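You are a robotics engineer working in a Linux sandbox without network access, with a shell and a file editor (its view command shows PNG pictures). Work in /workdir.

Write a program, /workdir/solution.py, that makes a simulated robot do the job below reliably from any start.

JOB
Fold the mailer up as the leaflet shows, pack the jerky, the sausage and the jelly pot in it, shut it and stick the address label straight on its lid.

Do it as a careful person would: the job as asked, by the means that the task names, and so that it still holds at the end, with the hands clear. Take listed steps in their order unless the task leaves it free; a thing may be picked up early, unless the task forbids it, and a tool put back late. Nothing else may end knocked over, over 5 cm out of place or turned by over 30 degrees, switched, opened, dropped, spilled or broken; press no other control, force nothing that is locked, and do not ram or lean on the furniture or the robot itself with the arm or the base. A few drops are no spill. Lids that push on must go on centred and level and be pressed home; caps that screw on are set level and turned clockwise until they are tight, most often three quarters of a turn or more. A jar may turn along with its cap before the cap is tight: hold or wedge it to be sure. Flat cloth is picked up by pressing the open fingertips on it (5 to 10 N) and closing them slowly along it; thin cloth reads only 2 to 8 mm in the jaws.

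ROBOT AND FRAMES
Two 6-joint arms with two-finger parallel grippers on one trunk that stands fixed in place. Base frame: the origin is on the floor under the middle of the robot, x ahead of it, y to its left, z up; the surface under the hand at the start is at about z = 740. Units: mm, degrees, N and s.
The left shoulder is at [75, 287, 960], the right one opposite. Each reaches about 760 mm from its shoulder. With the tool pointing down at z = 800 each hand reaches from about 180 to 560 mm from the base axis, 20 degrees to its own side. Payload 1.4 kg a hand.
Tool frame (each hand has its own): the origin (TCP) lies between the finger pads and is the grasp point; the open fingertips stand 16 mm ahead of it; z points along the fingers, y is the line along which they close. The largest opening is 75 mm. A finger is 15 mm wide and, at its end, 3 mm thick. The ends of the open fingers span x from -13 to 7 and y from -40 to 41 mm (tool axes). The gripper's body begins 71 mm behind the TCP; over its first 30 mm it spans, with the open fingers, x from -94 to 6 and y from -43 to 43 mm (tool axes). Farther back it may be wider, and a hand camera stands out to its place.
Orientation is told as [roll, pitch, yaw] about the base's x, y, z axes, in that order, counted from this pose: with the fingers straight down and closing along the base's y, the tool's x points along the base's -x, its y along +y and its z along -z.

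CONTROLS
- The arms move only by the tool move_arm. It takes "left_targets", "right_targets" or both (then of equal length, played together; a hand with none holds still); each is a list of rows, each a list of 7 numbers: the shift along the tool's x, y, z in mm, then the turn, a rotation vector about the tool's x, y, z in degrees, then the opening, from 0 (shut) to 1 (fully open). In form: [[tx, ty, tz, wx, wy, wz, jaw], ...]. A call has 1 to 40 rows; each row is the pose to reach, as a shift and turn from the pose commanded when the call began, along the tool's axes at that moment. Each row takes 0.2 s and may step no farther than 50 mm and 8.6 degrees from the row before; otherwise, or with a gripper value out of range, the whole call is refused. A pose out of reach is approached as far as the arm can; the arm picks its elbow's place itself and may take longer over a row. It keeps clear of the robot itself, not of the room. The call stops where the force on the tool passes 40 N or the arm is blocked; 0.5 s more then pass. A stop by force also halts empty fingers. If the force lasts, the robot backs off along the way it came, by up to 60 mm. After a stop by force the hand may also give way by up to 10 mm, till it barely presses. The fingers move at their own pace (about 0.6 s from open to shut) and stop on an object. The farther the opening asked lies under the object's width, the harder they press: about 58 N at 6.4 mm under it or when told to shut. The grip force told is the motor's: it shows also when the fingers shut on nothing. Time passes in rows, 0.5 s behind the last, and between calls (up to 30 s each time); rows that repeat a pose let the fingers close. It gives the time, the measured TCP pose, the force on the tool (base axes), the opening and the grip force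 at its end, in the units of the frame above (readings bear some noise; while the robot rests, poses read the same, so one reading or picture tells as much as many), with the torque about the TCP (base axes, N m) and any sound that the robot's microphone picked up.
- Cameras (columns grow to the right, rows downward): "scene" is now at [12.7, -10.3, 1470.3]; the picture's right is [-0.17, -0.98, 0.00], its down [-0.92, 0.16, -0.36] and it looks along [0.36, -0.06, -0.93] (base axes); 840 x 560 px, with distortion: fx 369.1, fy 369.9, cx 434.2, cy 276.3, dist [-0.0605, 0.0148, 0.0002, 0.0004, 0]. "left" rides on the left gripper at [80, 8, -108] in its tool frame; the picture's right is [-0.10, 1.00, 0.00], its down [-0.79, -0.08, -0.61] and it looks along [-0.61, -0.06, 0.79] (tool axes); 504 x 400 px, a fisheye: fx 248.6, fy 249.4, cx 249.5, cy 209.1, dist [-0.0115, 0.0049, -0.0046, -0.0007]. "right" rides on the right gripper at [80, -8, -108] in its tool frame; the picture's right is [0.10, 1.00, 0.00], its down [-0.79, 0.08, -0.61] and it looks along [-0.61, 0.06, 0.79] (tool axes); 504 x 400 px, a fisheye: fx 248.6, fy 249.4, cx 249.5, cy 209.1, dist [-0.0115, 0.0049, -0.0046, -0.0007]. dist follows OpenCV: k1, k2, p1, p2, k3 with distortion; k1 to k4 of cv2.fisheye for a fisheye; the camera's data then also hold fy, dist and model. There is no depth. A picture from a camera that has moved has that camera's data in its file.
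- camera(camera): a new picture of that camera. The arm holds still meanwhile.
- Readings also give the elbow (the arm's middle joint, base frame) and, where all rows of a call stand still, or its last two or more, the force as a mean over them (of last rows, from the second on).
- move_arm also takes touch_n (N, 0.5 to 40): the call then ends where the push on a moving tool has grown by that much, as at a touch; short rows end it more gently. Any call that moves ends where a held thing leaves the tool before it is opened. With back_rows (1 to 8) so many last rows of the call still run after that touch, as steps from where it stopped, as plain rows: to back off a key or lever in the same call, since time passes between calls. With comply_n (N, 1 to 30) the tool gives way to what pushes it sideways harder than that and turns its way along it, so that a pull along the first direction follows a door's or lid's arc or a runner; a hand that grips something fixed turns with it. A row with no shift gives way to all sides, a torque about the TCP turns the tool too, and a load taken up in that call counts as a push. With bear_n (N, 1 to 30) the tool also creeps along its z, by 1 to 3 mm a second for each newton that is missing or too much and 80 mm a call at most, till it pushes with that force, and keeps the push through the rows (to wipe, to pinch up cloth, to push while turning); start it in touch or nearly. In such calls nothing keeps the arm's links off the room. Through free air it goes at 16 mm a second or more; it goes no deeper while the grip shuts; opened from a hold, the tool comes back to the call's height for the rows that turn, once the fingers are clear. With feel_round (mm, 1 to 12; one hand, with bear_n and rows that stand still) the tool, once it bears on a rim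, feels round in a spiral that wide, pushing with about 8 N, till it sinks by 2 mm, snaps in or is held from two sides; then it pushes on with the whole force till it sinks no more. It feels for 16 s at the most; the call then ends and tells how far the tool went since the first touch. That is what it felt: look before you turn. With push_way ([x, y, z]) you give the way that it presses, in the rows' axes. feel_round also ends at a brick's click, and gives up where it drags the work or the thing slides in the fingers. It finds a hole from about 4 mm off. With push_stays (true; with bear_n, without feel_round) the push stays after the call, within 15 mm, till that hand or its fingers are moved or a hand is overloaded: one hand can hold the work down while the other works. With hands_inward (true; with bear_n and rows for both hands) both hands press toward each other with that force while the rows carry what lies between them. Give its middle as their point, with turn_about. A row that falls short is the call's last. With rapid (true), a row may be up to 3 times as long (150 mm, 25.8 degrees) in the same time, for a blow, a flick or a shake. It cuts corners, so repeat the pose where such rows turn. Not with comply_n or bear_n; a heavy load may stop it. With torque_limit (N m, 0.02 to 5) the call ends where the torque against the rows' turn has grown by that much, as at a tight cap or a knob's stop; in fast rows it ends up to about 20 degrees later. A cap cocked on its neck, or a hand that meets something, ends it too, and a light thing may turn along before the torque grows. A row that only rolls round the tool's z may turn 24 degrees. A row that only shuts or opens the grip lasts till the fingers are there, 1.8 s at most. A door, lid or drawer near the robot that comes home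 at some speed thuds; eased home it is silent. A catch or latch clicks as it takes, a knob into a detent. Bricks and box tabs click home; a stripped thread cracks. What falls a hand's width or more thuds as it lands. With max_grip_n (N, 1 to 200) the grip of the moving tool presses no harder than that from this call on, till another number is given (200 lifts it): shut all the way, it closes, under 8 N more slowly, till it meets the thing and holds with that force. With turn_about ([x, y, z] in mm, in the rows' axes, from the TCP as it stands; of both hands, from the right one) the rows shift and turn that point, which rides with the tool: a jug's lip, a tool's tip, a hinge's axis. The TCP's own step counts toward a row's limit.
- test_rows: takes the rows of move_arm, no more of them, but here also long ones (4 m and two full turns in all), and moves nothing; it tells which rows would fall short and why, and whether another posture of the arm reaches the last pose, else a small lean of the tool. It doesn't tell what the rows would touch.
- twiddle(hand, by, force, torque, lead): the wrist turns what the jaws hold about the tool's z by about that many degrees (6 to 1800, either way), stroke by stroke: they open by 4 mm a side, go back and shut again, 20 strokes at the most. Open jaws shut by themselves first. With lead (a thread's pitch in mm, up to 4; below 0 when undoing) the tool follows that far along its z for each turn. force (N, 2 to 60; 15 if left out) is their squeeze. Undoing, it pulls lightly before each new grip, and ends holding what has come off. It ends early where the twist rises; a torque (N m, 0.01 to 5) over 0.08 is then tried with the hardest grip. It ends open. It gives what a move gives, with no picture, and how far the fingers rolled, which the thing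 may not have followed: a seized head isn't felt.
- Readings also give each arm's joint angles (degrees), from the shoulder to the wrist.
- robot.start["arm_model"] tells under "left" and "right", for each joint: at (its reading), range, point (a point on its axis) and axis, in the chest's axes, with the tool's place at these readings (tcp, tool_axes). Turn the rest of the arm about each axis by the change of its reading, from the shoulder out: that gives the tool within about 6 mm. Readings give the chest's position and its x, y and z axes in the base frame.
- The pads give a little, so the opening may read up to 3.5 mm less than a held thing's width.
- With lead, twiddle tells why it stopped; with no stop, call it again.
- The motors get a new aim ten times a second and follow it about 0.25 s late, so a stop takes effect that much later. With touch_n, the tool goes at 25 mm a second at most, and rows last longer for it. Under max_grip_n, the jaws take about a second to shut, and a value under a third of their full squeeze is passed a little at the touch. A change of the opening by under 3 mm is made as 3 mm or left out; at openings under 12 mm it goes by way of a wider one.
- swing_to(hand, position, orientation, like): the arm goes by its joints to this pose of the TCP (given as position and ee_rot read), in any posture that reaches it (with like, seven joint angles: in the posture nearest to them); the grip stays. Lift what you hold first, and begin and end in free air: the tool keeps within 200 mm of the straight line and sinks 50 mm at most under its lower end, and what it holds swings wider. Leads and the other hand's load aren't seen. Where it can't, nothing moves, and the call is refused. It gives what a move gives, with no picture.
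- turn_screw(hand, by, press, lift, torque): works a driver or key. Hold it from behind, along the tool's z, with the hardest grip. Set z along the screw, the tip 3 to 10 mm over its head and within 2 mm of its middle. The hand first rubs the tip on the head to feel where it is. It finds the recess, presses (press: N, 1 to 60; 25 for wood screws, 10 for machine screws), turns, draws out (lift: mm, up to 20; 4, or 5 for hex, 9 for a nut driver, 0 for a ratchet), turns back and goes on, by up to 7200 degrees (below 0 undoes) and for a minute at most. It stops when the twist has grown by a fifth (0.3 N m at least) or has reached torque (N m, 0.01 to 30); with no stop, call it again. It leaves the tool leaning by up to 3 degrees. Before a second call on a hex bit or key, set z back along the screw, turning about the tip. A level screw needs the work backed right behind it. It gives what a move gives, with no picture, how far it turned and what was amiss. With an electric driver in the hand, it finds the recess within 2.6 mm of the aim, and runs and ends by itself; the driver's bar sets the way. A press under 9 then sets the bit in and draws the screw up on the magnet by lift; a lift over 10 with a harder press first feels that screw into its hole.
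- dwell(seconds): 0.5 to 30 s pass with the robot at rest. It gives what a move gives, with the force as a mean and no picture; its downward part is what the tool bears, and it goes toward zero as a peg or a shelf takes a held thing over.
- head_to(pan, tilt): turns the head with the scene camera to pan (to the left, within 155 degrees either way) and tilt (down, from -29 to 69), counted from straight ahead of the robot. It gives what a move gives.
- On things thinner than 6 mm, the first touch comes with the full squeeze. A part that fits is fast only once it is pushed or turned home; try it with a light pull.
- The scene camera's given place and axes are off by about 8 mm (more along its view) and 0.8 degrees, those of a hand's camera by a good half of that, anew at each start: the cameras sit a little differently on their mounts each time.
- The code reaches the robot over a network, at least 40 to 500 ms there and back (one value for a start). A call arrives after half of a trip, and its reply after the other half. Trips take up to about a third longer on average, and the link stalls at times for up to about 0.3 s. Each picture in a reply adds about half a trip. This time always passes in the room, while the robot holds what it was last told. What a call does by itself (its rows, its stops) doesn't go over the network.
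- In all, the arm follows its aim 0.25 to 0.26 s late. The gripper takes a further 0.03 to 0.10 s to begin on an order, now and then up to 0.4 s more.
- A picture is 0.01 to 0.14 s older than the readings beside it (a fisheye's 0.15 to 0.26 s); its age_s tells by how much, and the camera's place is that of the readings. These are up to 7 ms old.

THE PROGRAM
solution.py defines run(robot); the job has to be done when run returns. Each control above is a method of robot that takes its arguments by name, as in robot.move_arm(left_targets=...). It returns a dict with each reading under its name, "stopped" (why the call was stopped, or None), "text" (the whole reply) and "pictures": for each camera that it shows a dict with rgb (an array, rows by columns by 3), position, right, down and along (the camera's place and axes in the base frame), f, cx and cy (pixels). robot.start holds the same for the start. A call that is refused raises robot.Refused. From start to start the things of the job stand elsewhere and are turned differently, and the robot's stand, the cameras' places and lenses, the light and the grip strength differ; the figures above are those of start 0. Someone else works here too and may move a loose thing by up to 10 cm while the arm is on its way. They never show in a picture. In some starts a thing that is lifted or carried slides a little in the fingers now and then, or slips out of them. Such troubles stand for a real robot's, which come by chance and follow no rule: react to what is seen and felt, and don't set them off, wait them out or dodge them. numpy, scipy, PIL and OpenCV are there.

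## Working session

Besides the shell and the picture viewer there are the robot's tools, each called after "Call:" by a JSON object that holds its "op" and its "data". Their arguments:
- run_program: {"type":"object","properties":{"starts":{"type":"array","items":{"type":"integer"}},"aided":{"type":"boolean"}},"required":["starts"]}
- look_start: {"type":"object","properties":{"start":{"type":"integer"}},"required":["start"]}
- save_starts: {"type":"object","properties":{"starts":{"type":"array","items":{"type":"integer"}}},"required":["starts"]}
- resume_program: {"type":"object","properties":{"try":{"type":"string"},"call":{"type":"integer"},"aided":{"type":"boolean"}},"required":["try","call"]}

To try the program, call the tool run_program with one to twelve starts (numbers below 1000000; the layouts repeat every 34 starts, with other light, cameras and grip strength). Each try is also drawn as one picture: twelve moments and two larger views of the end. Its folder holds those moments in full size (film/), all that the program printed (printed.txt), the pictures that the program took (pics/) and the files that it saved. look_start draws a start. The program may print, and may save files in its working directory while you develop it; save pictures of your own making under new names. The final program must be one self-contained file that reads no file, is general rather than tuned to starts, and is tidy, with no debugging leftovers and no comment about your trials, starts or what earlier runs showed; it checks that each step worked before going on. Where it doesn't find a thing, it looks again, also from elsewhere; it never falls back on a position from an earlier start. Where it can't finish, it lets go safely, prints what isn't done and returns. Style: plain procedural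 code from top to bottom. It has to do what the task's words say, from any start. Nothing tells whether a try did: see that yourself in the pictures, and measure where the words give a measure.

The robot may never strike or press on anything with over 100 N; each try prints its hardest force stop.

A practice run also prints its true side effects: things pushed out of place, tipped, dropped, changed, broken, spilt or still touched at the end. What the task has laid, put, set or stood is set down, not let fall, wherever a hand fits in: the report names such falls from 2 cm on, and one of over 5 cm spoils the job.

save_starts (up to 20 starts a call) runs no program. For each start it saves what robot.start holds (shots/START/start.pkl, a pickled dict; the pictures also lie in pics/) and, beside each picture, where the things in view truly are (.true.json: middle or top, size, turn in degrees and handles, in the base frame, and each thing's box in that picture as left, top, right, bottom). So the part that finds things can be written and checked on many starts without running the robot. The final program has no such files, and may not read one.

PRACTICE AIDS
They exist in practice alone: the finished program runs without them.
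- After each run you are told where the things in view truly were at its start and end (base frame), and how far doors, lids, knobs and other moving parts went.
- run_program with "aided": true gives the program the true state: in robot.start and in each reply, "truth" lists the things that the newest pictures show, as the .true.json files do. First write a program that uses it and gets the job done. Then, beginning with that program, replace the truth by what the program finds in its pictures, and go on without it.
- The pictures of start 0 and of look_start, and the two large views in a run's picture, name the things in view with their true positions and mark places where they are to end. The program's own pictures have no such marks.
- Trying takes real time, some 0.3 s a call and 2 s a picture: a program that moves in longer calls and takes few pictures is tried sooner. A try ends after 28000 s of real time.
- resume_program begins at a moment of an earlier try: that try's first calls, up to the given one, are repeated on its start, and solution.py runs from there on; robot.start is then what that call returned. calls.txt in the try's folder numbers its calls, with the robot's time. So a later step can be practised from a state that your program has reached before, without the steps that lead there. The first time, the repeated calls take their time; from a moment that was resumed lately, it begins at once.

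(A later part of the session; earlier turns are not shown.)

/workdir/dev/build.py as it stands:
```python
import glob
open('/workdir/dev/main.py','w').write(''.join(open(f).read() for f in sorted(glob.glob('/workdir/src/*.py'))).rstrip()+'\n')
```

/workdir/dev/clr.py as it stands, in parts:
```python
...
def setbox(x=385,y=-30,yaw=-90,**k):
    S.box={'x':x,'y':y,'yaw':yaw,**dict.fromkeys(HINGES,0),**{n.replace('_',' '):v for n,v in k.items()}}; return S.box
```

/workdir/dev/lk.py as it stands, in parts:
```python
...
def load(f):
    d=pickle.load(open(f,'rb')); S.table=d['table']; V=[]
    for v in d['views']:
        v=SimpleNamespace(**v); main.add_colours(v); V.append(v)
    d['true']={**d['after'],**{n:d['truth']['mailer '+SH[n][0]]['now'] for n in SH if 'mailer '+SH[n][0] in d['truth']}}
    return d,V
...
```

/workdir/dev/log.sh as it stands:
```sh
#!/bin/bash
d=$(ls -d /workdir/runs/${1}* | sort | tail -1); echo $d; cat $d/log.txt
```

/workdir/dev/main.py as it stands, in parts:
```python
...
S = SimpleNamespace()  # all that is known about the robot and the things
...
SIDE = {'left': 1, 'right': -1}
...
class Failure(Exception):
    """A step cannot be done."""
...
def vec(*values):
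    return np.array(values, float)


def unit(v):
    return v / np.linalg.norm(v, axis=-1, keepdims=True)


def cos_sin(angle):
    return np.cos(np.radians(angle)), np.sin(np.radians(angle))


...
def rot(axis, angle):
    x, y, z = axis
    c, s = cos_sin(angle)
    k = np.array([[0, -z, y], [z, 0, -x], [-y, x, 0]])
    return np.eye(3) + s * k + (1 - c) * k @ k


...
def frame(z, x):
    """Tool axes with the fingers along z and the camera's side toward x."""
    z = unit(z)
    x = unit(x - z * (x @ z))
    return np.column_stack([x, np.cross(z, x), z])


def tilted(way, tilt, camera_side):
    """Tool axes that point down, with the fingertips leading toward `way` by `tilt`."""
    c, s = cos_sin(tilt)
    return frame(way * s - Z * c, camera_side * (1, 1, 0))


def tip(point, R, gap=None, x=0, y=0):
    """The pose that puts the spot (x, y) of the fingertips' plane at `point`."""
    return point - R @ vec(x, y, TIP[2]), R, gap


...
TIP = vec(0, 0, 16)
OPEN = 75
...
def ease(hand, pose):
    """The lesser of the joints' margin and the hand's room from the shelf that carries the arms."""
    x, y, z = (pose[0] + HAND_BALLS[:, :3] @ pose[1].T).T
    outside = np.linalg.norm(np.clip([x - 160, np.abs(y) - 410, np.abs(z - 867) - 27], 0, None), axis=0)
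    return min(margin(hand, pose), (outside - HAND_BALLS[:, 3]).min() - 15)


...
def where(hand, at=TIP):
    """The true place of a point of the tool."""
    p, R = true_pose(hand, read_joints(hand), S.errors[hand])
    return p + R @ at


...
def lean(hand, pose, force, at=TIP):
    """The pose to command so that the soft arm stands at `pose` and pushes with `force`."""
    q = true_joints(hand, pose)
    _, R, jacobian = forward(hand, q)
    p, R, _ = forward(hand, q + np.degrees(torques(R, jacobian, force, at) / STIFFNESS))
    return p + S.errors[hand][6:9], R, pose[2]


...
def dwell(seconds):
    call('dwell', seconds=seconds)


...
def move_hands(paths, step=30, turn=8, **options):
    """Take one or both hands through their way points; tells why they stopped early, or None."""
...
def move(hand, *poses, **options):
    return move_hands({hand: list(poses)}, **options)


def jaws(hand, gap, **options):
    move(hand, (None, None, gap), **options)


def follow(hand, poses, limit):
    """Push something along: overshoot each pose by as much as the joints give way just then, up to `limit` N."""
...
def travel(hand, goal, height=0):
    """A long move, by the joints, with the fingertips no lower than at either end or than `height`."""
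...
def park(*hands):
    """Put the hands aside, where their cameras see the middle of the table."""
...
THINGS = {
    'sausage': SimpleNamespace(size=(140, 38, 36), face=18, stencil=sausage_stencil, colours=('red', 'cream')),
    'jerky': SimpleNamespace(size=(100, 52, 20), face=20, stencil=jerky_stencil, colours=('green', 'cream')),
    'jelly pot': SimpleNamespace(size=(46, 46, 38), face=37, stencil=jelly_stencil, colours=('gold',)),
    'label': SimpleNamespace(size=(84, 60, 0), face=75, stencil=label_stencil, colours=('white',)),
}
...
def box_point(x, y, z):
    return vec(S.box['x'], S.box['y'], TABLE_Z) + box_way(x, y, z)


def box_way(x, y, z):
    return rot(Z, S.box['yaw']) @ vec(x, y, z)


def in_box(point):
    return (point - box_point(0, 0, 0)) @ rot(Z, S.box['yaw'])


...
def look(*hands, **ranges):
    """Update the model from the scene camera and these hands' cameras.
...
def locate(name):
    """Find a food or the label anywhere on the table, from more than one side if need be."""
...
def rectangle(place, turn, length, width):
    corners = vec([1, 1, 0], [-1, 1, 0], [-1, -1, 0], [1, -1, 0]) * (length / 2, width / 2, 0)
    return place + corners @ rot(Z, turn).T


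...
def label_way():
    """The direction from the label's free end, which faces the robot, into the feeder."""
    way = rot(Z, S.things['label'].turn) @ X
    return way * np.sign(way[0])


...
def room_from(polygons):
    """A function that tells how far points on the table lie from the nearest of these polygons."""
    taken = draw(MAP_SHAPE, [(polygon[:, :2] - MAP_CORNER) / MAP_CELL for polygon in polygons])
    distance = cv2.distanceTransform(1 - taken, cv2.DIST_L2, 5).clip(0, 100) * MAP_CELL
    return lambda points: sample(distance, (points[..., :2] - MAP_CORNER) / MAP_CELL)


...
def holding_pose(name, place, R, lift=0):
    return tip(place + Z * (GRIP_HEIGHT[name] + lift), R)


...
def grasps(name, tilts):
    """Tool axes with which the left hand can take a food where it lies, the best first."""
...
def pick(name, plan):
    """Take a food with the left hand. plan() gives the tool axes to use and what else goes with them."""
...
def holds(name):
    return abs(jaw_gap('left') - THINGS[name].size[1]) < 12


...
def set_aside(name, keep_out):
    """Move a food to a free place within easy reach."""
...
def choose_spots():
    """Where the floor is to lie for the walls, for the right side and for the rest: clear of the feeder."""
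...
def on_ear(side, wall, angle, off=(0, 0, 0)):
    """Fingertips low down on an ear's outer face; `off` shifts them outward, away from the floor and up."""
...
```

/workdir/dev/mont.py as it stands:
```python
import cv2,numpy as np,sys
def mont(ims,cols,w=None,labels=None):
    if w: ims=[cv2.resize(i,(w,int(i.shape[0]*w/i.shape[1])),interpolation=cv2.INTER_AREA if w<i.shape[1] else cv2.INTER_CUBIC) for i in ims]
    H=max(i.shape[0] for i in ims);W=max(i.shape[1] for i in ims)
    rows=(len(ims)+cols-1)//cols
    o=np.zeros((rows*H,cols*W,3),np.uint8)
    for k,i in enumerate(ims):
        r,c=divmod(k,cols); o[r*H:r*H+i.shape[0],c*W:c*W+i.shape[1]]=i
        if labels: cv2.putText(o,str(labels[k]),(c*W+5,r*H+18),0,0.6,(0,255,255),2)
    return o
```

```bash
cd /workdir; dev/log.sh 081
```

```text
/workdir/runs/081_start4
== 6 folding in the right ears call 271 t497 real 0
  279 fold_ear:1364 rfe=-2 r[142 -71 12]g0
  280 fold_ear:1364 F=91 rfe=11 r[146 -59 13]g0
  281 fold_ear:1364 rfe=27 r[142 -47 16]g0
  282 fold_ear:1364 rfe=46 r[135 -34 16]g0
  283 fold_ear:1364 rfe=66 r[124 -20 22]g0
  284 fold_ear:1364 F=87 rfe=78 r[113 -19 18]g0
  285 fold_ear:1364 F=85 rfe=93 r[100 -16 20]g0
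  286 fold_ear:1364 rfe=103 r[ 89 -15 19]g0
  287 fold_ear:1364 F=83 rfe=118 r[ 76 -20 19]g0
  288 fold_ear:1364 rfe=132 r[ 68 -28 17]g0
  289 fold_ear:1364 F=80 rfe=145 r[ 60 -36 17]g0
  290 fold_ear:1364 rfe=148 r[ 59 -37 17]g0
  292 fold_ear:1366 rfe=88 r[130 -29 15]g0
  296 fold_ear:1364 rbe=-16 r[133 89  3]g0
  297 fold_ear:1364 rbe=-6 r[141 80  7]g0
  298 fold_ear:1364 rbe=3 r[143 71 12]g0
  299 fold_ear:1364 rbe=15 r[144 61 18]g0
  300 fold_ear:1364 rbe=28 r[141 50 21]g0
  301 fold_ear:1364 B=76 rbe=48 r[133 34 21]g0
  302 fold_ear:1364 rbe=63 r[122 26 23]g0
  303 fold_ear:1364 rbe=78 r[110 21 25]g0
  304 fold_ear:1364 rbe=94 r[98 20 28]g0
  305 fold_ear:1364 rbe=108 r[86 22 26]g0
  306 fold_ear:1364 rbe=122 r[77 24 23]g0
  307 fold_ear:1364 B=73 rbe=142 r[65 34 26]g0
  308 fold_ear:1364 rbe=156 r[56 42 28]g0
  309 fold_ear:1364 rbe=154 r[60 40 21]g0
  311 fold_ear:1366 rbe=91 r[126 33 24]g0
  314 LOOK fold_ears:1464 d0.007 1.1s err 2.7,-1.3,-0.1 F=79/79 rfe=84/88 rbe=86/91
  318 right_back_w:1384 B=78 lid=-30 rw=6 r[129 112 95]g0
  319 right_back_w:1384 B=83 lid=-29 rw=9 r[130 99 103]g0
  320 right_back_w:1384 B=88 rw=14 r[130 88 112]g0
  321 right_back_w:1384 B=92 lid=-20 r[128 77 128]g0
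  322 right_back_w:1384 lid=-10 rw=16 r[128 63 129]g0
  324 right_back_w:1386 B=84 rw=5 r[180 102 108]g0
  326 right_front_:1398 lid=-21 r[ 81 -104 109]g0
  327 right_front_:1399 F=92 r[ 82 -71 47]g0
  328 right_front_:1400 F=85 r[ 81 -97 106]g0
  330 LOOK fold_ears:1470 d0.006 0.7s err 3.5,-1.2,-0.5 B=80/84 lid=-13/-21 rw=0/5
== 7 locking the right side call 330 t600 real 131
  349 hook:1217 ro=4 rt=3 ri=3 r[243 -6 21]g0
  350 hook:1218 ro=0 rt=1 ri=1 r[255 -11 20]g0
  362 hook:1223 ro=6 rt=5 ri=4 r[241 -6 24]g0
  363 hook:1224 ro=12 rt=10 ri=10 r[231 -6 53]g0
  364 raise_side:1410 ro=86 rt=7 ri=6 r[100 -9 124]g0
  366 LOOK raise_side:1412 d0.009 0.6s err 2.2,1.4,-0.7 ro=84/86 rt=5/7 ri=1/6
  367 roll_side:1437 rfe=90 ro=90 r[120  2 108]g75
  368 roll_side:1438 rt=39 ri=14 r[93 -4 94]g75
  369 roll_side:1439 rt=88 ri=25 r[89 -6 60]g72
  370 roll_side:1440 B=86 rbe=93 rt=96 ri=39 r[85 25 44]g44
  371 roll_side:1441 rt=98 ri=60 r[92 32 33]g28
  372 roll_side:1442 rbe=92 ri=63 r[92 33 22]g28
  373 roll_side:1443 M385,129,1 y-88 t0 rbe=90 rt=70 ri=110 r[92 34 25]g9 STOP stopped in row 1 (left hand): the force on the tool passed its limit at 40 N (the readings are from after
  376 roll_side:1445 rt=87 ri=92 r[99 32 18]g20 heard:click, click
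  377 roll_side:1446 rt=90 ri=89 r[99 32 18]g20
  378 roll_side:1447 F=88 B=87 r[94 35 26]g36
  387 LOOK look_at_wall:1243 d0.004 2.1s err 3.2,-0.9,-0.7 rfe=112/90 rbe=126/90
```

```bash
cd /workdir
for r in runs/067* runs/069* runs/073* runs/074*; do echo $r; cut -c1-190 $r/printed.txt | head -70; done
```

```text
runs/067_start4
checkpoint 582.4_1698_899.pkl 582.4_1698_899.pkl
[594.2] straddle: M375,-33,0 y-91 t0 
     [-26.7, -0.0, 29.5, -1.3] [-127.5   89.9  141.6] 0.9 0.1 -1.4 [127.3  88.3 136. ] -0.1 -0.2 0.3
[598.4] closed: M373,-29,1 y-91 t0 B=90 lid=-13
     [-12.7, -0.1, 0.5, -1.0] [-126.1   75.3  142.4] 0.1 0.2 -0.5 [128.4  72.5 141.8] -0.7 0.4 -0.7
[602.0] 88: M375,-28,0 y-92 t0 lw=87 rw=85
     [-13.2, 86.7, 84.8, -1.0] [-90.   48.  159.6] 0.5 0.2 -3.3 [ 92.5  37.  147.6] 0.3 0.6 -0.4
[603.7] 1: M376,-29,0 y-92 t0 lw=66 rw=114
     [-13.5, 66.2, 114.5, -1.0] [-103.1   53.1  157.6] 0.9 -0.2 -2.1 [ 72.7  42.6 149.5] 0.2 0.5 -1.5
[608.7] -1: M377,-29,1 y-91 t0 lw=116 rw=66
     [-13.5, 116.5, 65.8, -1.0] [-71.9  52.2 159.7] 0.1 -0.4 -3.7 [105.8  43.8 146.3] 0.1 0.1 0.1
[618.7] released: M378,-29,0 y-91 t0 lid=-22 lw=64 rw=63
     [-21.6, 63.5, 63.1, -1.0] [-223.6   10.9  195.8] -0.5 -1.2 1.8 [225.7   9.2 197.1] -0.2 -0.1 0.2
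[625.6] straddle: M378,-29,0 y-91 t0 
     [-21.6, 63.5, 63.1, -1.0] [-16.5 126.  206.8] 0.3 0.6 -0.8 [230.2   6.  196.9] -0.2 -0.0 0.0
   * stopped in row 4 (left hand) the held thing left the tool; the commanded pose is now the measured one
   stopped: stopped in row 4 (left hand): the held thing left the tool; the commanded pose is now the measured one
[630.0] closed: M388,-28,0 y-92 t0 lid=-10 tf=15
     [-9.9, 63.5, 63.0, 15.3] [-15.8  92.  219.9] 0.2 0.8 -0.6 [230.    6.  196.9] 0.1 -0.1 0.3
[631.9] 50: M388,-29,0 y-91 t0 lid=-17 tf=54
     [-16.8, 63.5, 63.0, 53.9] [-13.9  90.3 216.2] 0.1 1.2 -1.0 [229.9   6.  196.9] 0.1 -0.1 0.3
[633.6] 80: M388,-29,0 y-91 t0 lid=-20 tf=84
     [-20.2, 63.5, 63.0, 83.5] [-15.2  85.8 204.5] -0.4 -0.7 0.1 [230.    6.  196.9] 0.0 -0.1 0.2
[635.0] 110: M389,-30,0 y-92 t0 B=90 lid=-26 tf=111
     [-26.4, 63.5, 63.0, 110.8] [-15.1  96.5 187.4] 0.1 0.2 -0.8 [230.    6.  196.9] 0.0 -0.1 0.2
[648.4] released: M388,-31,0 y-90 t0 tf=62
     [None, 63.5, 63.0, 62.2] [-222.9  -29.3  220.4] 0.2 -0.2 -0.1 [230.1   6.  196.8] 0.0 -0.1 0.2
22.032587263321943
16.12616598008836
[661.7] 70: M388,-31,0 y-90 t0 lid=-22 lw=69 rw=75
     [-21.6, 69.2, 75.0, 62.2] [-99.1  78.7 147.5] 0.7 -0.2 0.2 [ 98.2  77.7 147.3] -0.4 -0.3 0.3
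[663.1] 103: M388,-30,0 y-90 t0 lid=-15 lw=98 rw=101
     [-15.2, 98.1, 100.6, 62.2] [-78.4  66.5 145.4] 1.6 0.5 -0.3 [ 79.9  68.8 145.1] -2.0 -0.2 -0.6
[665.0] a75: M387,-30,0 y-90 t0 lid=7 rw=103
     [6.8, 98.7, 102.7, 62.2] [-76.9  31.7 135.3] 1.3 0.0 -0.8 [ 78.4  32.8 135.5] -1.5 -0.5 -1.4
[666.6] a48: M387,-30,0 y-90 t0 lid=30 lw=100 rw=104
     [29.6, 99.7, 104.5, 62.2] [-77.6   9.9 121.3] 1.7 0.0 -2.2 [ 78.9   8.6 119.1] -1.4 -0.2 -1.6
[668.2] a32: M386,-30,0 y-90 t0 lid=46 lw=95 rw=100
     [46.1, 95.1, 100.3, 62.2] [-80.8  -0.1 103. ] 0.7 -0.1 -2.2 [82.1 -3.2 99.9] 0.2 -0.6 -0.4
[676.0] released: M386,-30,0 y-90 t0 lid=21 lw=81 rw=81
     [21.3, 81.0, 81.0, 62.2] [-161.2    7.6  138.9] -0.4 -0.4 0.9 [159.5   7.3 139. ] 1.3 -1.2 1.7
runs/069_start4
checkpoint 676.1_1420_1083.pkl 676.1_1420_1083.pkl
[684.6] folded: M386,-30,0 y-90 t0 B=91 lid=24 lw=83 rw=83 tf=103
     [24.0, 82.7, 82.8, 102.6] [ -5.3   8.4 162.8] 0.9 1.0 -4.0 [160.7   9.6 139.4] 1.1 -1.1 1.5
gap 45.81481095399693 -4.000000000000012
gap 45.81481095399693 11.000000000000036
[687.0] 45: M386,-30,0 y-90 t0 lid=52 lw=88 rw=88 tf=104
     [52.3, 88.4, 88.4, 104.4] [ -4.7 -22.8 124.5] -0.3 0.9 -3.0 [160.7   9.7 139.5] 1.1 -1.1 1.5
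gap 44.74724893292375 25.000000000000014
[688.4] 32: M386,-30,0 y-90 t0 lid=59
     [58.7, 88.5, 88.5, 104.7] [ -3.5 -30.9 114.9] 1.4 3.7 -7.6 [160.8   9.8 139.6] 1.1 -1.1 1.5
gap 46.868417339835474 35.0
[690.1] 20: M388,-31,0 y-89 t0 F=91 lid=74 tf=102
     [74.0, 88.8, 88.8, 102.4] [ -2.2 -36.6  94.4] 1.6 3.7 -6.8 [160.8   9.8 139.6] 1.1 -1.1 1.5
[691.8] opened: M387,-30,0 y-89 t0 F=89 lid=78 tf=99
     [78.2, 88.9, 88.9, 99.4] [ -8.6 -48.7  87.3] 0.2 -1.3 -2.4 [160.7  10.  139.7] 1.1 -1.1 1.5
[694.0] shut: M387,-30,0 y-89 t0 lid=91 tf=88
     [91.2, 89.1, None, 88.5] [ -7.7 -52.3  68.2] 0.6 -0.4 -10.5 [160.7  10.  139.8] 1.1 -1.1 1.5
[707.1] released: M387,-30,0 y-89 t0 
     [91.2, None, 89.1, 88.5] [ -8.5 -53.6 163.1] -0.5 -1.0 1.8 [160.6  10.  140.4] 1.0 -1.1 1.3
[727.9] later: M387,-30,0 y-89 t0 
     [91.2, 89.1, 89.1, 88.5] [ -7.7 -53.3 164.4] -0.4 -0.8 1.4 [160.7  10.3 140.8] 0.6 -1.0 0.9
runs/073_start4
checkpoint 737.1_1697_903.pkl 737.1_1697_903.pkl
[744] under [[387.0, -324.0, 815.0], [60.0, 84.0, 0.0], -109.0, 0, [814.0, 816.0]] [426.0, -338.0, 777.0] [ 372.4 -320.6  812.4] [ 2.4 -1.2 -1. ] 45.2
[746] lifted [[389.0, -325.0, 823.0], [60.0, 84.0, 0.0], -109.0, 0, [815.0, 831.0]] [426.0, -338.0, 777.0] [ 373.  -319.1  836.6] [ 1.  -0.8 -0.8] 45.2
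[749] pinched [[391.0, -326.0, 825.0], [60.0, 84.0, 0.0], -110.0, 1, [815.0, 835.0]] [426.0, -338.0, 777.0] [ 362.  -314.2  825. ] [ 0.9 -0.6 -0.1] 0.3
[751] peel [[396.0, -327.0, 840.0], [60.0, 84.0, 0.0], -110.0, 36, [815.0, 865.0]] [426.0, -338.0, 777.0] [ 371.8 -317.9  855.4] [ 1.1 -0.6 -0.5] 0.3
[754] off [[394.0, -328.0, 888.0], [60.0, 84.0, 0.0], -110.0, 49, [857.0, 919.0]] [426.0, -338.0, 777.0] [ 375.  -319.8  909.4] [ 0.2 -0.2  0.2] 0.3
runs/074_start4
checkpoint 754.2_1698_969.pkl 754.5_1698_968.pkl
[758] over [[397.0, -52.0, 847.0], [60.0, 84.0, 0.0], -89.0, 45, [818.0, 876.0]] [426.0, -338.0, 777.0] [377.  -54.6 869.2] [ 1.2 -0.3 -0.3] 0.3
[760] touch [[400.0, -52.0, 838.0], [60.0, 84.0, 0.0], -89.0, 39, [811.0, 864.0]] None [376.6 -53.4 857.5] [ 1.9 -0.1 -0.6] 0.3
[763] laid [[395.0, -53.0, 819.0], [60.0, 84.0, 0.0], -90.0, 0, [811.0, 827.0]] None [363.9 -53.6 820.6] [ 0.4 -0.2  0.3] 0.3
[771] held [[394.0, -53.0, 818.0], [60.0, 84.0, 0.0], -90.0, 0, [810.0, 826.0]] None [363.6 -53.7 820.3] [ 0.4 -0.1  0.2] 0.3
[773] opened [[393.0, -53.0, 815.0], [60.0, 84.0, 0.0], -90.0, 1, [810.0, 821.0]] None [364.4 -55.7 822.7] [ 1.5 -0.3 -0.7] 16.5
[776] pulled [[392.0, -53.0, 811.0], [60.0, 84.0, 0.0], -90.0, 1, [809.0, 812.0]] None [343.7 -54.5 823.7] [ 0.  -0.3  0.3] 16.5
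[778] away [[392.0, -53.0, 811.0], [60.0, 84.0, 0.0], -90.0, 1, [809.0, 812.0]] None [316.3 -56.9 895.4] [ 0.4 -0.2 -0.6] 16.5
[789] end [[392.0, -53.0, 810.0], [60.0, 84.0, 0.0], -90.0, 2, [808.0, 812.0]] [426.0, -338.0, 777.0] [ 301.  -399.7  985. ] [ 0.1 -0.  -0.7] 16.5
```

```bash
cd /workdir/dev; head -30 t14.py; python - <<'E'
import pickle
L=pickle.load(open('layouts.pkl','rb')); print(type(L),len(L)); k=list(L)[0] if isinstance(L,dict) else 0; print(str(L[k])[:1500])
E
ls ../runs/073_start4/pics ../runs/074_start4/pics; cat v.py
```

```text
import sys; sys.path.insert(0,'/workdir/dev')
from main import *
import pickle,time
S.errors={'scene':np.zeros(6),'left':np.zeros(15),'right':np.zeros(15)}
for s,d in pickle.load(open('dev/layouts.pkl','rb')).items():
    vars(S).update(d); choose_spots(); t0=time.time(); o=f"{s} {S.box['x']:.0f},{S.box['y']:.0f},{S.box['yaw']:.0f} front {S.table.front:.0f} spots {S.spots['walls'][0]:.0f} "+','.join(f"{v[1]:.0f}" for v in S.spots.values())+' :'
    for k in range(6):
        if is_at('walls'): break
        route=blank_route(); poses=max((drag_poses((a, b), route) for a in DRAG_POINTS for b in DRAG_POINTS),key=len)
        o+=f" {len(poses)}/{len(route)}"
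        if len(poses)<2: o+=' STUCK'; break
        middle,yaw=route[len(poses)-1]; S.box['x'],S.box['y'],_=middle-rot(Z,yaw)@BLANK_MIDDLE; S.box['yaw']=wrap(yaw)
    print(o,f'{time.time()-t0:.0f}s')
<class 'dict'> 34
{'box': {'x': np.float64(308.87995497051116), 'y': np.float64(-110.84916043983179), 'yaw': np.float64(-82.54508761173301), 'front': 0, 'back': 0, 'lid': 0, 'flap': 0, 'left front ear': 0, 'left back ear': 0, 'left wing': 0, 'left outer': 0, 'left top': 0, 'left inner': 0, 'right front ear': 0, 'right back ear': 0, 'right wing': 0, 'right outer': 0, 'right top': 0, 'right inner': 0}, 'things': {'sausage': namespace(place=array([240., 272., 740.]), turn=-91.0), 'jerky': namespace(place=array([406., 179., 740.]), turn=-115.0), 'jelly pot': namespace(place=array([378., 363., 740.]), turn=141.0), 'label': namespace(place=array([ 210., -449.,  740.]), turn=17.0)}, 'table': namespace(front=np.float64(140.0), back=750, left=np.float64(560.0), right=np.float64(-720.0))}
../runs/073_start4/pics:
380_scene.json
380_scene.png
381_scene.json
381_scene.png
384_right.json
384_right.png
386_right.json
386_right.png
388_right.json
388_right.png
390_right.json
390_right.png
392_right.json
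392_right.png
393_scene.json
393_scene.png

../runs/074_start4/pics:
395_scene.json
395_scene.png
396_scene.json
396_scene.png
399_right.json
399_right.png
401_right.json
401_right.png
403_right.json
403_right.png
406_right.json
406_right.png
408_right.json
408_right.png
410_right.json
410_right.png
412_right.json
412_right.png
416_scene.json
416_scene.png
#!/usr/bin/env python3
"""v.py [run] [-c cam] [-n last n] [-s start idx] [-w width] [-k cols] [--crop x0,y0,x1,y1 (scene)]"""
import sys,glob,argparse,os;sys.path.insert(0,'/workdir/dev')
from mont import *
a=argparse.ArgumentParser();a.add_argument('run',nargs='?');a.add_argument('-c',default='');a.add_argument('-n',type=int,default=6);a.add_argument('-w',type=int,default=600);a.add_argument('-k',type=int,default=3);a.add_argument('--crop',default='220,90,640,400');a.add_argument('-i');a.add_argument('-o',default='a');a.add_argument('-f',action='store_true')
a=a.parse_args()
ds=sorted(glob.glob('/workdir/runs/*'),key=lambda d:(int(os.path.basename(d).split('_')[0]),d))
d=[x for x in ds if os.path.basename(x).startswith(a.run)][-1] if a.run else ds[-1]
fs=sorted(glob.glob(d+('/film/*' if a.f else f'/pics/*{a.c}')+'.png'),key=lambda f:int(os.path.basename(f).split('_')[0]))
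print(d,' '.join(os.path.basename(f)[:-4].replace('scene','s').replace('left','l').replace('right','r').replace('_','') for f in fs[-60:]))
if a.i: ids=[int(x) for x in a.i.split(',')]; fs=[f for f in fs if int(os.path.basename(f).split('_')[0]) in ids]
else: fs=fs[-a.n:]
x0,y0,x1,y1=map(int,a.crop.split(','))
ims=[]
for f in fs:
    im=cv2.imread(f)
    im=im[y0:y1,x0:x1] if im.shape[1]>600 else im[::-1,::-1]
    g=np.log(.45)/np.log(np.clip(np.median(im)/255,.1,.8)); ims.append((255*(im/255.)**min(1,g)).astype(np.uint8))
cv2.imwrite(f'/workdir/dev/{a.o}.png',mont(ims,min(a.k,len(ims)),a.w,[os.path.basename(f)[:-4] for f in fs]))
```

```bash
cd /workdir/dev; cat > t21.py <<'E'
import sys; sys.path.insert(0,'/workdir/dev')
from main import *
import pickle
S.errors={'scene':np.zeros(6),'left':np.zeros(15),'right':np.zeros(15)}
def axes(way,t,lean,cs):
    R=tilted(way,t,cs*np.cross(Z,way)); return rot(R[:,1]*np.sign(R[2,1]),lean)@R
for s,d in pickle.load(open('layouts.pkl','rb')).items():
    vars(S).update(d); choose_spots(); way=label_way(); e=S.things['label'].place+75*Z-42*way; x,y,_=S.spots['rest']; res=[]
    for t in(45,40,35,30,25):
      for lean in(0,15,-15,30,-30,45,-45):
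        for cs in(1,-1):
            R=axes(way,t,lean,cs); sg=np.sign(R[2,1])
            g=min(ease('right',tip(e+way*u+Z*z,R,45,y=-sg*22)) for u,z in((-15,-12),(13,-20),(13,6),(30,95),(-15,40)))
            p=min(ease('right',tip(vec(x+yy,y-25,809+z),axes(X,tt,lean,cs))) for yy,z,tt in((-10,80,50),(-25,7,60),(-55,7,60),(-55,60,50)))
            res.append((min(g,p,12)*3-(45-t)-.3*abs(lean),t,lean,cs,round(g),round(p)))
    res.sort(reverse=True); print(s,e[:2].round(),round(np.degrees(np.arctan2(way[1],way[0]))),f'rest {y:.0f}',[r[1:] for r in res[:3]])
E
python t21.py; python v.py 073 -i 384,386,388,390,392,393 -w 420
```

```text
0 [ 170. -461.] 17 rest -30 [(45, 30, 1, 1, -10), (40, 30, 1, 2, -10), (35, 30, 1, 4, -10)]
1 [ 435. -479.] 7 rest -30 [(45, 30, 1, 23, -10), (45, -30, -1, 13, -10), (40, 30, 1, 18, -10)]
2 [ 347. -392.] -15 rest -30 [(45, 30, 1, 29, -10), (45, -30, -1, 23, -10), (40, 30, 1, 32, -10)]
3 [ 325. -444.] -31 rest -30 [(45, 30, 1, 24, -10), (45, -30, -1, 28, -10), (40, 30, 1, 27, -10)]
4 [ 346. -310.] -19 rest -11 [(45, 30, 1, 7, -10), (45, -30, -1, 36, -10), (40, 30, 1, 12, -10)]
5 [ 344. -368.] -29 rest -30 [(45, 30, 1, 0, -10), (45, -30, -1, 36, -10), (40, 30, 1, 12, -10)]
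6 [ 486. -353.] -30 rest -30 [(45, 30, 1, 22, -10), (45, -30, -1, 36, -10), (40, 30, 1, 22, -10)]
7 [ 298. -480.] 12 rest -30 [(45, 30, 1, 11, -10), (40, 30, 1, 10, -10), (40, -30, -1, -10, -10)]
8 [ 358. -471.] 29 rest -30 [(45, 30, 1, -6, -10), (40, 30, 1, -6, -10), (35, 30, 1, -7, -10)]
9 [ 453. -253.] -21 rest 44 [(45, 45, 1, 23, -8), (45, 30, 1, 19, -10), (45, -30, -1, 34, -10)]
10 [ 218. -339.] 36 rest 44 [(45, 30, 1, -11, -10), (40, 45, 1, 0, -8), (40, 30, 1, -2, -10)]
11 [ 416. -334.] -22 rest -30 [(45, 30, 1, 22, -10), (45, -30, -1, 36, -10), (40, 30, 1, 26, -10)]
12 [ 528. -332.] -38 rest -30 [(45, 30, 1, 11, -10), (45, -30, -1, 5, -10), (40, 30, 1, 9, -10)]
13 [ 255. -356.] -12 rest -30 [(40, -30, -1, -2, -10), (35, -30, -1, 5, -10), (45, -30, -1, -14, -10)]
14 [ 316. -358.] 2 rest -30 [(45, 30, 1, 16, -10), (45, -30, -1, 6, -10), (40, 30, 1, 30, -10)]
15 [ 390. -361.] -24 rest -30 [(45, 30, 1, 20, -10), (45, -30, -1, 37, -10), (40, 30, 1, 23, -10)]
16 [ 510. -478.] 10 rest -30 [(45, -30, -1, 13, 5), (40, -30, -1, 12, 5), (35, -30, -1, 11, 5)]
17 [ 561. -236.] -36 rest 3 [(45, 30, 1, 2, -10), (45, -30, -1, -9, -10), (45, 45, 1, 5, -9)]
18 [ 347. -446.] -37 rest -30 [(45, 30, 1, 20, -10), (45, -30, -1, 37, -10), (40, 30, 1, 24, -10)]
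19 [ 411. -516.] 24 rest -30 [(45, -30, -1, -10, -10), (40, -30, -1, -12, -10), (45, -45, -1, -4, -14)]
20 [ 478. -413.] 5 rest -30 [(45, 30, 1, 37, -10), (45, -30, -1, 25, -10), (40, 30, 1, 36, -10)]
21 [ 407. -420.] 1 rest -30 [(45, 30, 1, 36, -10), (45, -30, -1, 21, -10), (40, 30, 1, 40, -10)]
22 [ 398. -422.] -2 rest -30 [(45, 30, 1, 36, -10), (45, -30, -1, 21, -10), (40, 30, 1, 40, -10)]
23 [ 470. -345.] -15 rest -30 [(45, 30, 1, 37, -10), (45, -30, -1, 40, -10), (40, 30, 1, 38, -10)]
24 [ 277. -488.] 4 rest -30 [(45, 30, 1, 16, -10), (40, 30, 1, 15, -10), (35, 30, 1, 14, -10)]
25 [ 344. -570.] 29 rest -30 [(45, -45, -1, -19, -14), (45, 15, 1, -3, -24), (40, 15, 1, -3, -24)]
26 [ 467. -353.] -2 rest -30 [(45, 30, 1, 41, -10), (45, -30, -1, 41, -10), (40, 30, 1, 44, -10)]
27 [ 464. -347.] -10 rest -30 [(45, 30, 1, 43, -10), (45, -30, -1, 42, -10), (40, 30, 1, 44, -10)]
28 [ 444. -471.] 14 rest -30 [(45, 30, 1, 12, -10), (45, -30, -1, 8, -10), (40, 30, 1, 7, -10)]
29 [ 517. -298.] 16 rest 32 [(45, 45, 1, 18, -8), (45, 30, 1, 38, -10), (45, -30, -1, 29, -10)]
30 [ 200. -347.] -12 rest -30 [(45, 45, 1, -23, -13), (40, 45, 1, -22, -13), (35, 45, 1, -22, -13)]
31 [ 384. -267.] -27 rest 26 [(45, 30, 1, 5, 0), (45, -30, -1, 30, 0), (40, 30, 1, 8, 0)]
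32 [ 494. -417.] 10 rest -30 [(45, 30, 1, 33, -10), (45, -30, -1, 19, -10), (40, 30, 1, 25, -10)]
33 [ 396. -327.] -27 rest -30 [(45, 30, 1, 13, -10), (45, -30, -1, 36, -10), (40, 30, 1, 17, -10)]
/workdir/runs/073_start4 380s 381s 384r 386r 388r 390r 392r 393s
```

View /workdir/dev/a.png

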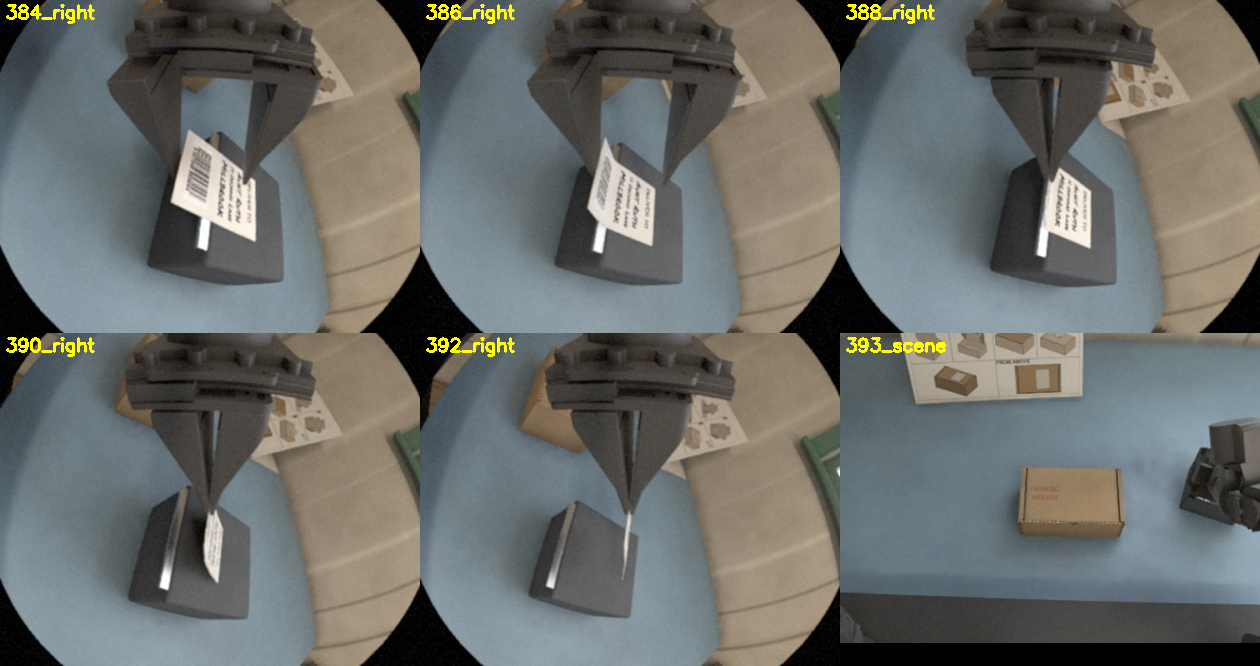

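```bash
cd /workdir/dev; cat > t21.py <<'E'
import sys; sys.path.insert(0,'/workdir/dev')
from main import *
import pickle
S.errors={'scene':np.zeros(6),'left':np.zeros(15),'right':np.zeros(15)}
def axes(way,t,lean,cs):
    R=tilted(way,t,cs*np.cross(Z,way)); return rot(R[:,1]*np.sign(R[2,1]),lean)@R
for x in(400,440):
  for y in(-30,44):
    for cs in(1,-1):
        print(x,y,cs,[round(min(ease('right',tip(vec(x+yy,y-25,809+z),axes(X,tt,lean,cs))) for yy,z,tt in((-10,80,50),(-25,7,60),(-50,7,60),(-50,60,50)))) for lean in range(-60,61,15)])
for s,d in pickle.load(open('layouts.pkl','rb')).items():
    vars(S).update(d); choose_spots(); way=label_way(); x,y,_=S.spots['rest']; x=440; o=[]
    for nudge in(0,40):
     res=[]; e=S.things['label'].place+75*Z-42*way+nudge*X
     for t in(45,40,35,30):
      for lean in(0,15,-15,30,-30,45,-45,60,-60):
        for cs in(1,-1):
            R=axes(way,t,lean,cs); sg=np.sign(R[2,1])
            g=min(ease('right',tip(e+way*u+Z*z,R,45,y=-sg*22)) for u,z in((-12,-12),(13,-20),(13,6),(30,95),(-12,40)))
            p=min(ease('right',tip(vec(x+yy,y-25,809+z),axes(X,tt,lean,cs))) for yy,z,tt in((-10,80,50),(-25,7,60),(-50,7,60),(-50,60,50)))
            res.append((min(g,p,10)*3-(45-t)-.3*abs(lean),t,lean,cs,round(g),round(p)))
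     res.sort(reverse=True); o.append(res[0][1:])
     if min(res[0][-2:])>=8: break
    print(s,(e[:2]-(nudge,0)).round(),round(np.degrees(np.arctan2(way[1],way[0]))),o)
E
python t21.py
```

```text
400 -30 1 [-35, -52, -59, -34, -16, -4, -1, -7, -6]
400 -30 -1 [-46, -15, 10, -4, -16, -19, -15, -3, -15]
400 44 1 [-55, -46, -59, -45, -22, -8, 0, 1, -4]
400 44 -1 [-48, -34, -3, -4, -16, -19, -15, 0, -5]
440 -30 1 [-43, -59, -54, -23, -6, 4, 8, 4, 5]
440 -30 -1 [-44, -24, 24, 29, 22, 18, 20, 5, -4]
440 44 1 [-53, -51, -59, -33, -15, -3, 4, 7, 5]
440 44 -1 [-46, -30, -7, 28, 22, 18, 24, 15, 3]
0 [ 170. -461.] 17 [(45, 30, 1, 1, 8), (45, 30, 1, 4, 8)]
1 [ 435. -479.] 7 [(45, -30, -1, 13, 24)]
2 [ 347. -392.] -15 [(45, -15, -1, 13, 29)]
3 [ 325. -444.] -31 [(45, -15, -1, 16, 29)]
4 [ 346. -310.] -19 [(45, 0, -1, 12, 22)]
5 [ 344. -368.] -29 [(45, 0, -1, 13, 22)]
6 [ 486. -353.] -30 [(45, 0, -1, 47, 22)]
7 [ 298. -480.] 12 [(45, 30, 1, 11, 8)]
8 [ 358. -471.] 29 [(45, 15, 1, 22, 4), (45, 15, 1, 22, 4)]
9 [ 453. -253.] -21 [(45, 0, -1, 42, 22)]
10 [ 218. -339.] 36 [(35, 30, 1, 5, 4), (40, 30, 1, 7, 4)]
11 [ 416. -334.] -22 [(45, 0, -1, 27, 22)]
12 [ 528. -332.] -38 [(45, 0, -1, 56, 22)]
13 [ 255. -356.] -12 [(30, -30, -1, 12, 24)]
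14 [ 316. -358.] 2 [(45, 30, 1, 18, 8)]
15 [ 390. -361.] -24 [(45, 0, -1, 20, 22)]
16 [ 510. -478.] 10 [(45, -30, -1, 13, 24)]
17 [ 561. -236.] -36 [(45, 0, -1, 51, 22)]
18 [ 347. -446.] -37 [(45, 0, -1, 16, 22)]
19 [ 411. -516.] 24 [(45, 15, 1, 18, 4), (45, 15, 1, 16, 4)]
20 [ 478. -413.] 5 [(45, 0, -1, 13, 22)]
21 [ 407. -420.] 1 [(45, 0, -1, 13, 22)]
22 [ 398. -422.] -2 [(45, 0, -1, 16, 22)]
23 [ 470. -345.] -15 [(45, 0, -1, 35, 22)]
24 [ 277. -488.] 4 [(45, 30, 1, 16, 8)]
25 [ 344. -570.] 29 [(45, 15, 1, -3, 4), (45, 0, 1, 30, -6)]
26 [ 467. -353.] -2 [(45, 0, -1, 29, 22)]
27 [ 464. -347.] -10 [(45, 0, -1, 32, 22)]
28 [ 444. -471.] 14 [(45, 30, 1, 12, 8)]
29 [ 517. -298.] 16 [(45, 0, -1, 18, 22)]
30 [ 200. -347.] -12 [(35, 60, 1, -9, 5), (30, -30, -1, -3, 24)]
31 [ 384. -267.] -27 [(45, 0, -1, 31, 22)]
32 [ 494. -417.] 10 [(45, -15, -1, 15, 29)]
33 [ 396. -327.] -27 [(45, 0, -1, 26, 22)]
```

```bash
cd /workdir; cat > src/5_pack.py <<'E'
# ---------------------------------------------------------------- packing

PACKING = {'sausage': (8, 3), 'jerky': (-11, 3), 'jelly pot': (-10, 23)}  # y in the mailer, height of the foot


def over_mailer(R, y):
    """The left hand's way in over the side wall, clear of the lid, with its fingertips 125 mm up."""
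    return [tip(box_point(*point), R) for point in ((-190, -60, 130), (0, -50, 130), (0, y - 8, 115))]


def push_sausage_back(R):
    def at(y, z, force=0, gap=0):
        return lean('left', tip(box_point(0, y, z), R, gap), box_way(0, force, 0))

    move('left', at(8, 55, gap=None), at(-15, 55, gap=None), at(-25, 55), at(-25, 55), at(-28, 22), step=15)
    move('left', at(-10, 20, 1), at(19, 20, 1.5), at(19, 20, 2.5), step=6)
    move('left', at(5, 25), step=15)


def put_in(name, R):
    """Set the food in the left hand down in the mailer; tells whether it was still held then."""
    y, foot = PACKING[name]
    camera_side = in_box(box_point(0, 0, 0) + R[:, 0])
    R = rot(Z, 180 - np.degrees(np.arctan2(camera_side[1], camera_side[0]))) @ R
    way_in = over_mailer(R, y)
    travel('left', way_in[0])
    if not holds(name):
        return False
    move('left', *way_in[1:], holding_pose(name, box_point(0, y, foot), R, 45))
    over, down = (holding_pose(name, box_point(0, y, foot), R, lift) for lift in (45, 1))
    trail = (where('left') - over[0] - R @ TIP) * (1, 1, 0)
    move('left', (down[0] - .7 * trail, R, None), step=10)
    held = holds(name)
    jaws('left', THINGS[name].size[1] + 9)
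    if name == 'sausage':
        push_sausage_back(R)
    move('left', tip(box_point(0, y, 80), R), step=15)
    move('left', *way_in[::-1])
    return held


def lies_in_mailer(name):
    x, y, _ = in_box(S.things[name].place)
    return abs(x) < 92 and abs(y) < 60


def pack(name):
    for _ in range(6):
        choice = pick(name, lambda: grasps(name, (0, 10, 20))[:1])
        if not choice:
            set_aside(name, room_from([rectangle(box_point(0, 0, 0), S.box['yaw'], 440, 500)]))
            continue
        done = put_in(name, choice[0])
        jaws('left', OPEN, max_grip_n=200)
        park('left')
        look('left')
        if done or locate(name) and lies_in_mailer(name):
            return S.packed.append(name)
    raise Failure(f'the {name} could not be packed')


E
cat > src/6_close.py <<'E'
# ---------------------------------------------------------------- shutting the lid

LID_HINGE = vec(0, 62.5, 70.7)
LID_LENGTH = 119


def lid_opening():
    return 180 - S.box['back'] - S.box['lid']


def lid_axes(opening):
    """The way along the lid and the way its inner face looks, when it stands open by this angle."""
    c, s = cos_sin(opening)
    return vec(0, -c, s), vec(0, -s, -c)


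def both_hands(pose, stages, **options):
    move_hands({hand: [pose(hand, *stage) for stage in stages] for hand in SIDE}, **options)


def look_at_lid(**expected):
    ranges = {'lid': (-60, 95), 'flap': (-10, 120), 'left wing': (-10, 110), 'right wing': (-10, 110)}
    S.box.update({name.replace('_', ' '): angle for name, angle in expected.items()})
    park('left', 'right')
    look('left', 'right', **{name: (S.box[name], *limits) for name, limits in ranges.items()})


def pinching_wing(hand, opening, fold, gap, back=0):
    """Jaws on both faces of a wing that is folded by this angle."""
    s = -SIDE[hand]
    c, n = cos_sin(fold)
    along, inward = lid_axes(opening)
    point = LID_HINGE + 90 * s * X + 72 * along + 36 * (c * s * X + n * inward)
    along, inward = lid_axes(min(opening, 102 - gap / 15))
    out = c * s * X + n * inward
    z = -unit(along + out)
    return tip(box_point(*(point - back * z)), frame(box_way(*z), box_way(*out)), gap)


def crease_wings():
    """Bend the wings past square, one at a time, as the hands would meet between them."""
    for _ in range(4):
        opening, folds = lid_opening(), {hand: S.box[hand + ' wing'] for hand in SIDE}
        if min(folds.values()) > 50:
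            return
        for hand in SIDE:
            travel(hand, pinching_wing(hand, opening, folds[hand], OPEN, 55))
        move_hands({hand: [pinching_wing(hand, opening, folds[hand], OPEN)] for hand in SIDE}, step=15)
        move_hands({hand: [pinching_wing(hand, opening / 2 + 51, folds[hand], 40), pinching_wing(hand, 102, folds[hand], 8)]
                    for hand in SIDE}, step=10)
        move_hands({hand: [(None, None, 0)] for hand in SIDE}, max_grip_n=30)
        move_hands({hand: [pinching_wing(hand, 102, fold, 0) for fold in np.linspace(folds[hand], 88, 4)] for hand in SIDE},
                   step=10, turn=6)
        for first in SIDE:
            move_hands({hand: [pinching_wing(hand, 102, 118 if hand == first else 66, 0)] for hand in SIDE}, step=10, turn=6)
            dwell(2)
        both_hands(pinching_wing, [(102, 64, 0)], step=15)
        move_hands({hand: [(None, None, 40)] for hand in SIDE}, max_grip_n=200)
        both_hands(pinching_wing, [(102, 64, 40, 55)], step=15)
        both_hands(lambda hand: (box_point(-230 * SIDE[hand], 0, 210), None, None), [()])
        look_at_lid(left_wing=63, right_wing=63)
    raise Failure('the wings of the lid could not be folded in')


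def pinching_flap(opening, fold, slope, gap, back=0):
    """The left jaws on both faces of the tuck flap; `slope` is theirs, counted like the lid's opening."""
    z = -.866 * lid_axes(slope)[0] + .5 * X
    point = LID_HINGE - 15 * X + LID_LENGTH * lid_axes(opening)[0] + 30 * lid_axes(opening - fold)[0]
    return tip(box_point(*(point - back * z)), frame(box_way(*z), box_way(-1, 0, 0)), gap)


def crease_flap():
    for _ in range(4):
        opening, fold = lid_opening(), S.box['flap']
        if fold > 48:
            return
        slope = min(70, opening - fold)
        travel('left', pinching_flap(min(opening, 105), fold, min(50, slope), OPEN, 50))
        move('left', pinching_flap(opening, fold, slope, OPEN, 50), pinching_flap(opening, fold, slope, OPEN), step=15)
        move('left', pinching_flap(opening / 2 + 55, fold / 2 + 10, slope / 2 + 40, 40), pinching_flap(110, 25, 80, 8), step=10)
        jaws('left', 0, max_grip_n=30)
        move('left', pinching_flap(110, 50, 50, 0), pinching_flap(113, 80, 25, 0), pinching_flap(122, 110, 6, 0), step=10, turn=6)
        dwell(5)
        move('left', pinching_flap(116, 65, 50, 0), step=15)
        jaws('left', 40, max_grip_n=200)
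        move('left', pinching_flap(116, 65, 50, 40, 60), (box_point(-230, -40, 230), None, None), step=15)
        look_at_lid(flap=62)
    raise Failure('the tuck flap could not be folded in')


def steering_wing(hand, opening, fold, reach, gap, force=0, drag=0, off=0, up=0):
    """One open finger presses a wing inward, `reach` from its hinge, while the other drives the lid."""
    s = -SIDE[hand]
    (c, n), (along, inward) = cos_sin(fold), lid_axes(opening)
    out, push = c * s * X + n * inward, c * inward - n * s * X
    R = rot(box_way(1, 0, 0), np.interp(opening, (30, 100), (38, 5))) @ rot(Z, 16 * s) @ \
        tilted(box_way(-s, 0, 0), 32, box_way(-s, 0, 0))
    point = LID_HINGE + s * (90 + off) * X + np.interp(opening, (40, 80), (80, 68)) * along + reach * out - 2 * push + up * Z
    pose = tip(box_point(*point), R, gap, x=6, y=np.sign(R[:, 1] @ box_way(*inward)) * (gap / 2 + 1.5))
    return lean(hand, pose, box_way(*(force * push + drag * inward)))


def enter_wings():
    """Lower the lid with the wings held in, until they are caught between the side walls."""
    opening = max(lid_opening(), 95)
    for hand in SIDE:
        travel(hand, steering_wing(hand, opening, 62, 46, 70, off=70))
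    both_hands(steering_wing, [(opening, 62, 46, 70, 0, 0, 10), (opening - 2, 75, 46, 68, 1)], step=10)
    both_hands(steering_wing, [(opening - 6, 90, 45, 58, 1.5), (opening - 8, 104, 43, 50, 2)], step=10)
    both_hands(steering_wing, [(87, 104, 42, 48, 2, .4), (75, 103, 40, 46, 2, .7)], step=10)
    both_hands(steering_wing, [(60, 103, 38, 44, 2, 1), (48, 102, 36, 42, 1.8, 1), (32, 96, 34, 42, 1.5, 1.2)], step=10)
    dwell(4)
    both_hands(steering_wing, [(40, 88, 34, 50), (42, 88, 34, 60, 0, 0, 25), (42, 88, 34, 60, 0, 0, 70, 30)], step=10)
    look_at_lid(lid=21, left_wing=81, right_wing=81)


def over_flap(opening, fold, force=0, slope=None, gap=None, on_lid=False, up=0):
    """The left jaws astride the ridge of lid and flap. Without a gap they hold the flap at this fold."""
    (along, inward), (flap_along, flap_inward) = lid_axes(opening), lid_axes(opening - fold)
    front = LID_HINGE + LID_LENGTH * along + 38 * flap_along - 2 * flap_inward
    back = LID_HINGE + (LID_LENGTH - 38) * along - 2 * inward
    across, gap = (vec(0, *cos_sin(slope)), gap) if gap else (unit(back - front), np.linalg.norm(back - front))
    middle = back - across * gap / 2 if on_lid else front + across * gap / 2
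    R = frame(box_way(.45, across[2], -across[1]), box_way(-1, 0, 0))
    return lean('left', tip(box_point(*(middle + vec(-10, 0, up))), R, gap, x=6), -force * Z)


def tuck_flap():
    """Squeeze the flap in so that it clears the front wall, and press the lid home."""
    opening, fold = lid_opening(), S.box['flap']
    travel('left', over_flap(opening, fold, 0, 10, OPEN, up=25), 210)
    move('left', over_flap(opening, fold, 0, 10, OPEN), over_flap(opening - 3, 85, 1.5, 8, OPEN),
         over_flap(opening - 6, 105, 2.5, 8, 65), step=10)
    move('left', over_flap(opening - 9, 118, 3), over_flap(45, 118, 3.5), step=10)
    move('left', over_flap(32, 118, 3.5), step=10)
    move('left', over_flap(20, 112, 3.5), step=10)
    move('left', over_flap(18, 100, 3.5, 25, 50, True), over_flap(16, 100, 3.5, 12, 72, True), step=10)
    move('left', over_flap(0, 90, 4, 12, 72, True), over_flap(0, 90, 10, 12, 72, True), step=8)
    dwell(10)
    move('left', over_flap(0, 90, 0, 12, 72, True, 10), over_flap(0, 90, 0, 12, 72, True, 130), step=20)
    look_at_lid(lid=90, flap=89, left_wing=89, right_wing=89)


def shut_lid():
    for _ in range(6):
        if lid_opening() < 8:
            return
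        if lid_opening() < 85 and min(S.box['left wing'], S.box['right wing']) > 70:
            tuck_flap()
        else:
            enter_wings()
    raise Failure('the lid could not be shut')


E
python dev/build.py; cd dev; cat > t22.py <<'E'
from clr import *
for x in(385,410,435):
  for y in(-30,44):
    setbox(x=x,y=y,front=85,back=80,lid=-30); m=lambda L:round(min(ease(h,p) for h,p in L))
    print(x,y,'ears',m([('left',on_ear('left',w,a,o)) for w in('front','back') for a,o in[(-40,(0,0,0)),(0,(0,0,0)),(90,(0,0,0)),(152,(0,0,0))]]+[('left',on_ear('left','back',-40,(55,8,100)))]),
      'wings',[m([(h,pinching_wing(h,*a)) for h in SIDE]) for a in((114,0,75,55),(130,0,75,55),(114,0,75),(102,0,8),(102,88,0),(102,118,0),(102,64,40,55))],
      'flap',[m([('left',pinching_flap(*a))]) for a in((105,0,50,75,50),(116,0,70,75,50),(116,0,70,75),(110,25,80,8),(122,110,6,0),(116,65,50,40,60))],
      'enter',[m([(h,steering_wing(h,*a)) for h in SIDE]) for a in((112,62,46,70,0,0,70),(112,62,46,70),(75,103,40,46),(32,96,34,42),(42,88,34,60,0,0,70,30))],
      'tuck',[m([('left',over_flap(*a))]) for a in((69,62,0,10,75,False,25),(60,118),(20,112),(0,90,0,12,72,True,130))],
      'pack',[m([('left',p) for p in over_mailer(tilted(box_way(1,0,0),t,box_way(-1,0,0)),0)]) for t in(0,20)])
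E
python t22.py
```

```text
385 -30 ears 20 wings [8, 6, 22, 17, 58, 27, 56] flap [57, 37, 43, 29, 15, 58] enter [17, 23, 26, 25, 38] tuck [31, 36, 48, 45] pack [11, 39]
385 44 ears 10 wings [5, 4, 20, 15, 56, 24, 55] flap [51, 38, 46, 31, 7, 51] enter [15, 22, 24, 23, 36] tuck [34, 38, 33, 46] pack [23, 37]
410 -30 ears 9 wings [2, -2, 17, 11, 57, 26, 61] flap [56, 33, 39, 22, 17, 56] enter [12, 18, 27, 27, 39] tuck [28, 32, 52, 43] pack [4, 36]
410 44 ears -1 wings [-1, -4, 15, 9, 55, 23, 60] flap [49, 35, 42, 27, 10, 49] enter [10, 17, 25, 25, 36] tuck [31, 35, 37, 45] pack [20, 36]
435 -30 ears 0 wings [-11, -14, 10, 4, 55, 23, 61] flap [54, 27, 26, 0, 20, 55] enter [4, 11, 28, 28, 39] tuck [24, 27, 56, 42] pack [-5, 31]
435 44 ears -4 wings [-17, -16, 8, 2, 54, 20, 60] flap [48, 31, 38, 21, 13, 48] enter [2, 10, 26, 26, 37] tuck [28, 31, 42, 43] pack [16, 35]
```

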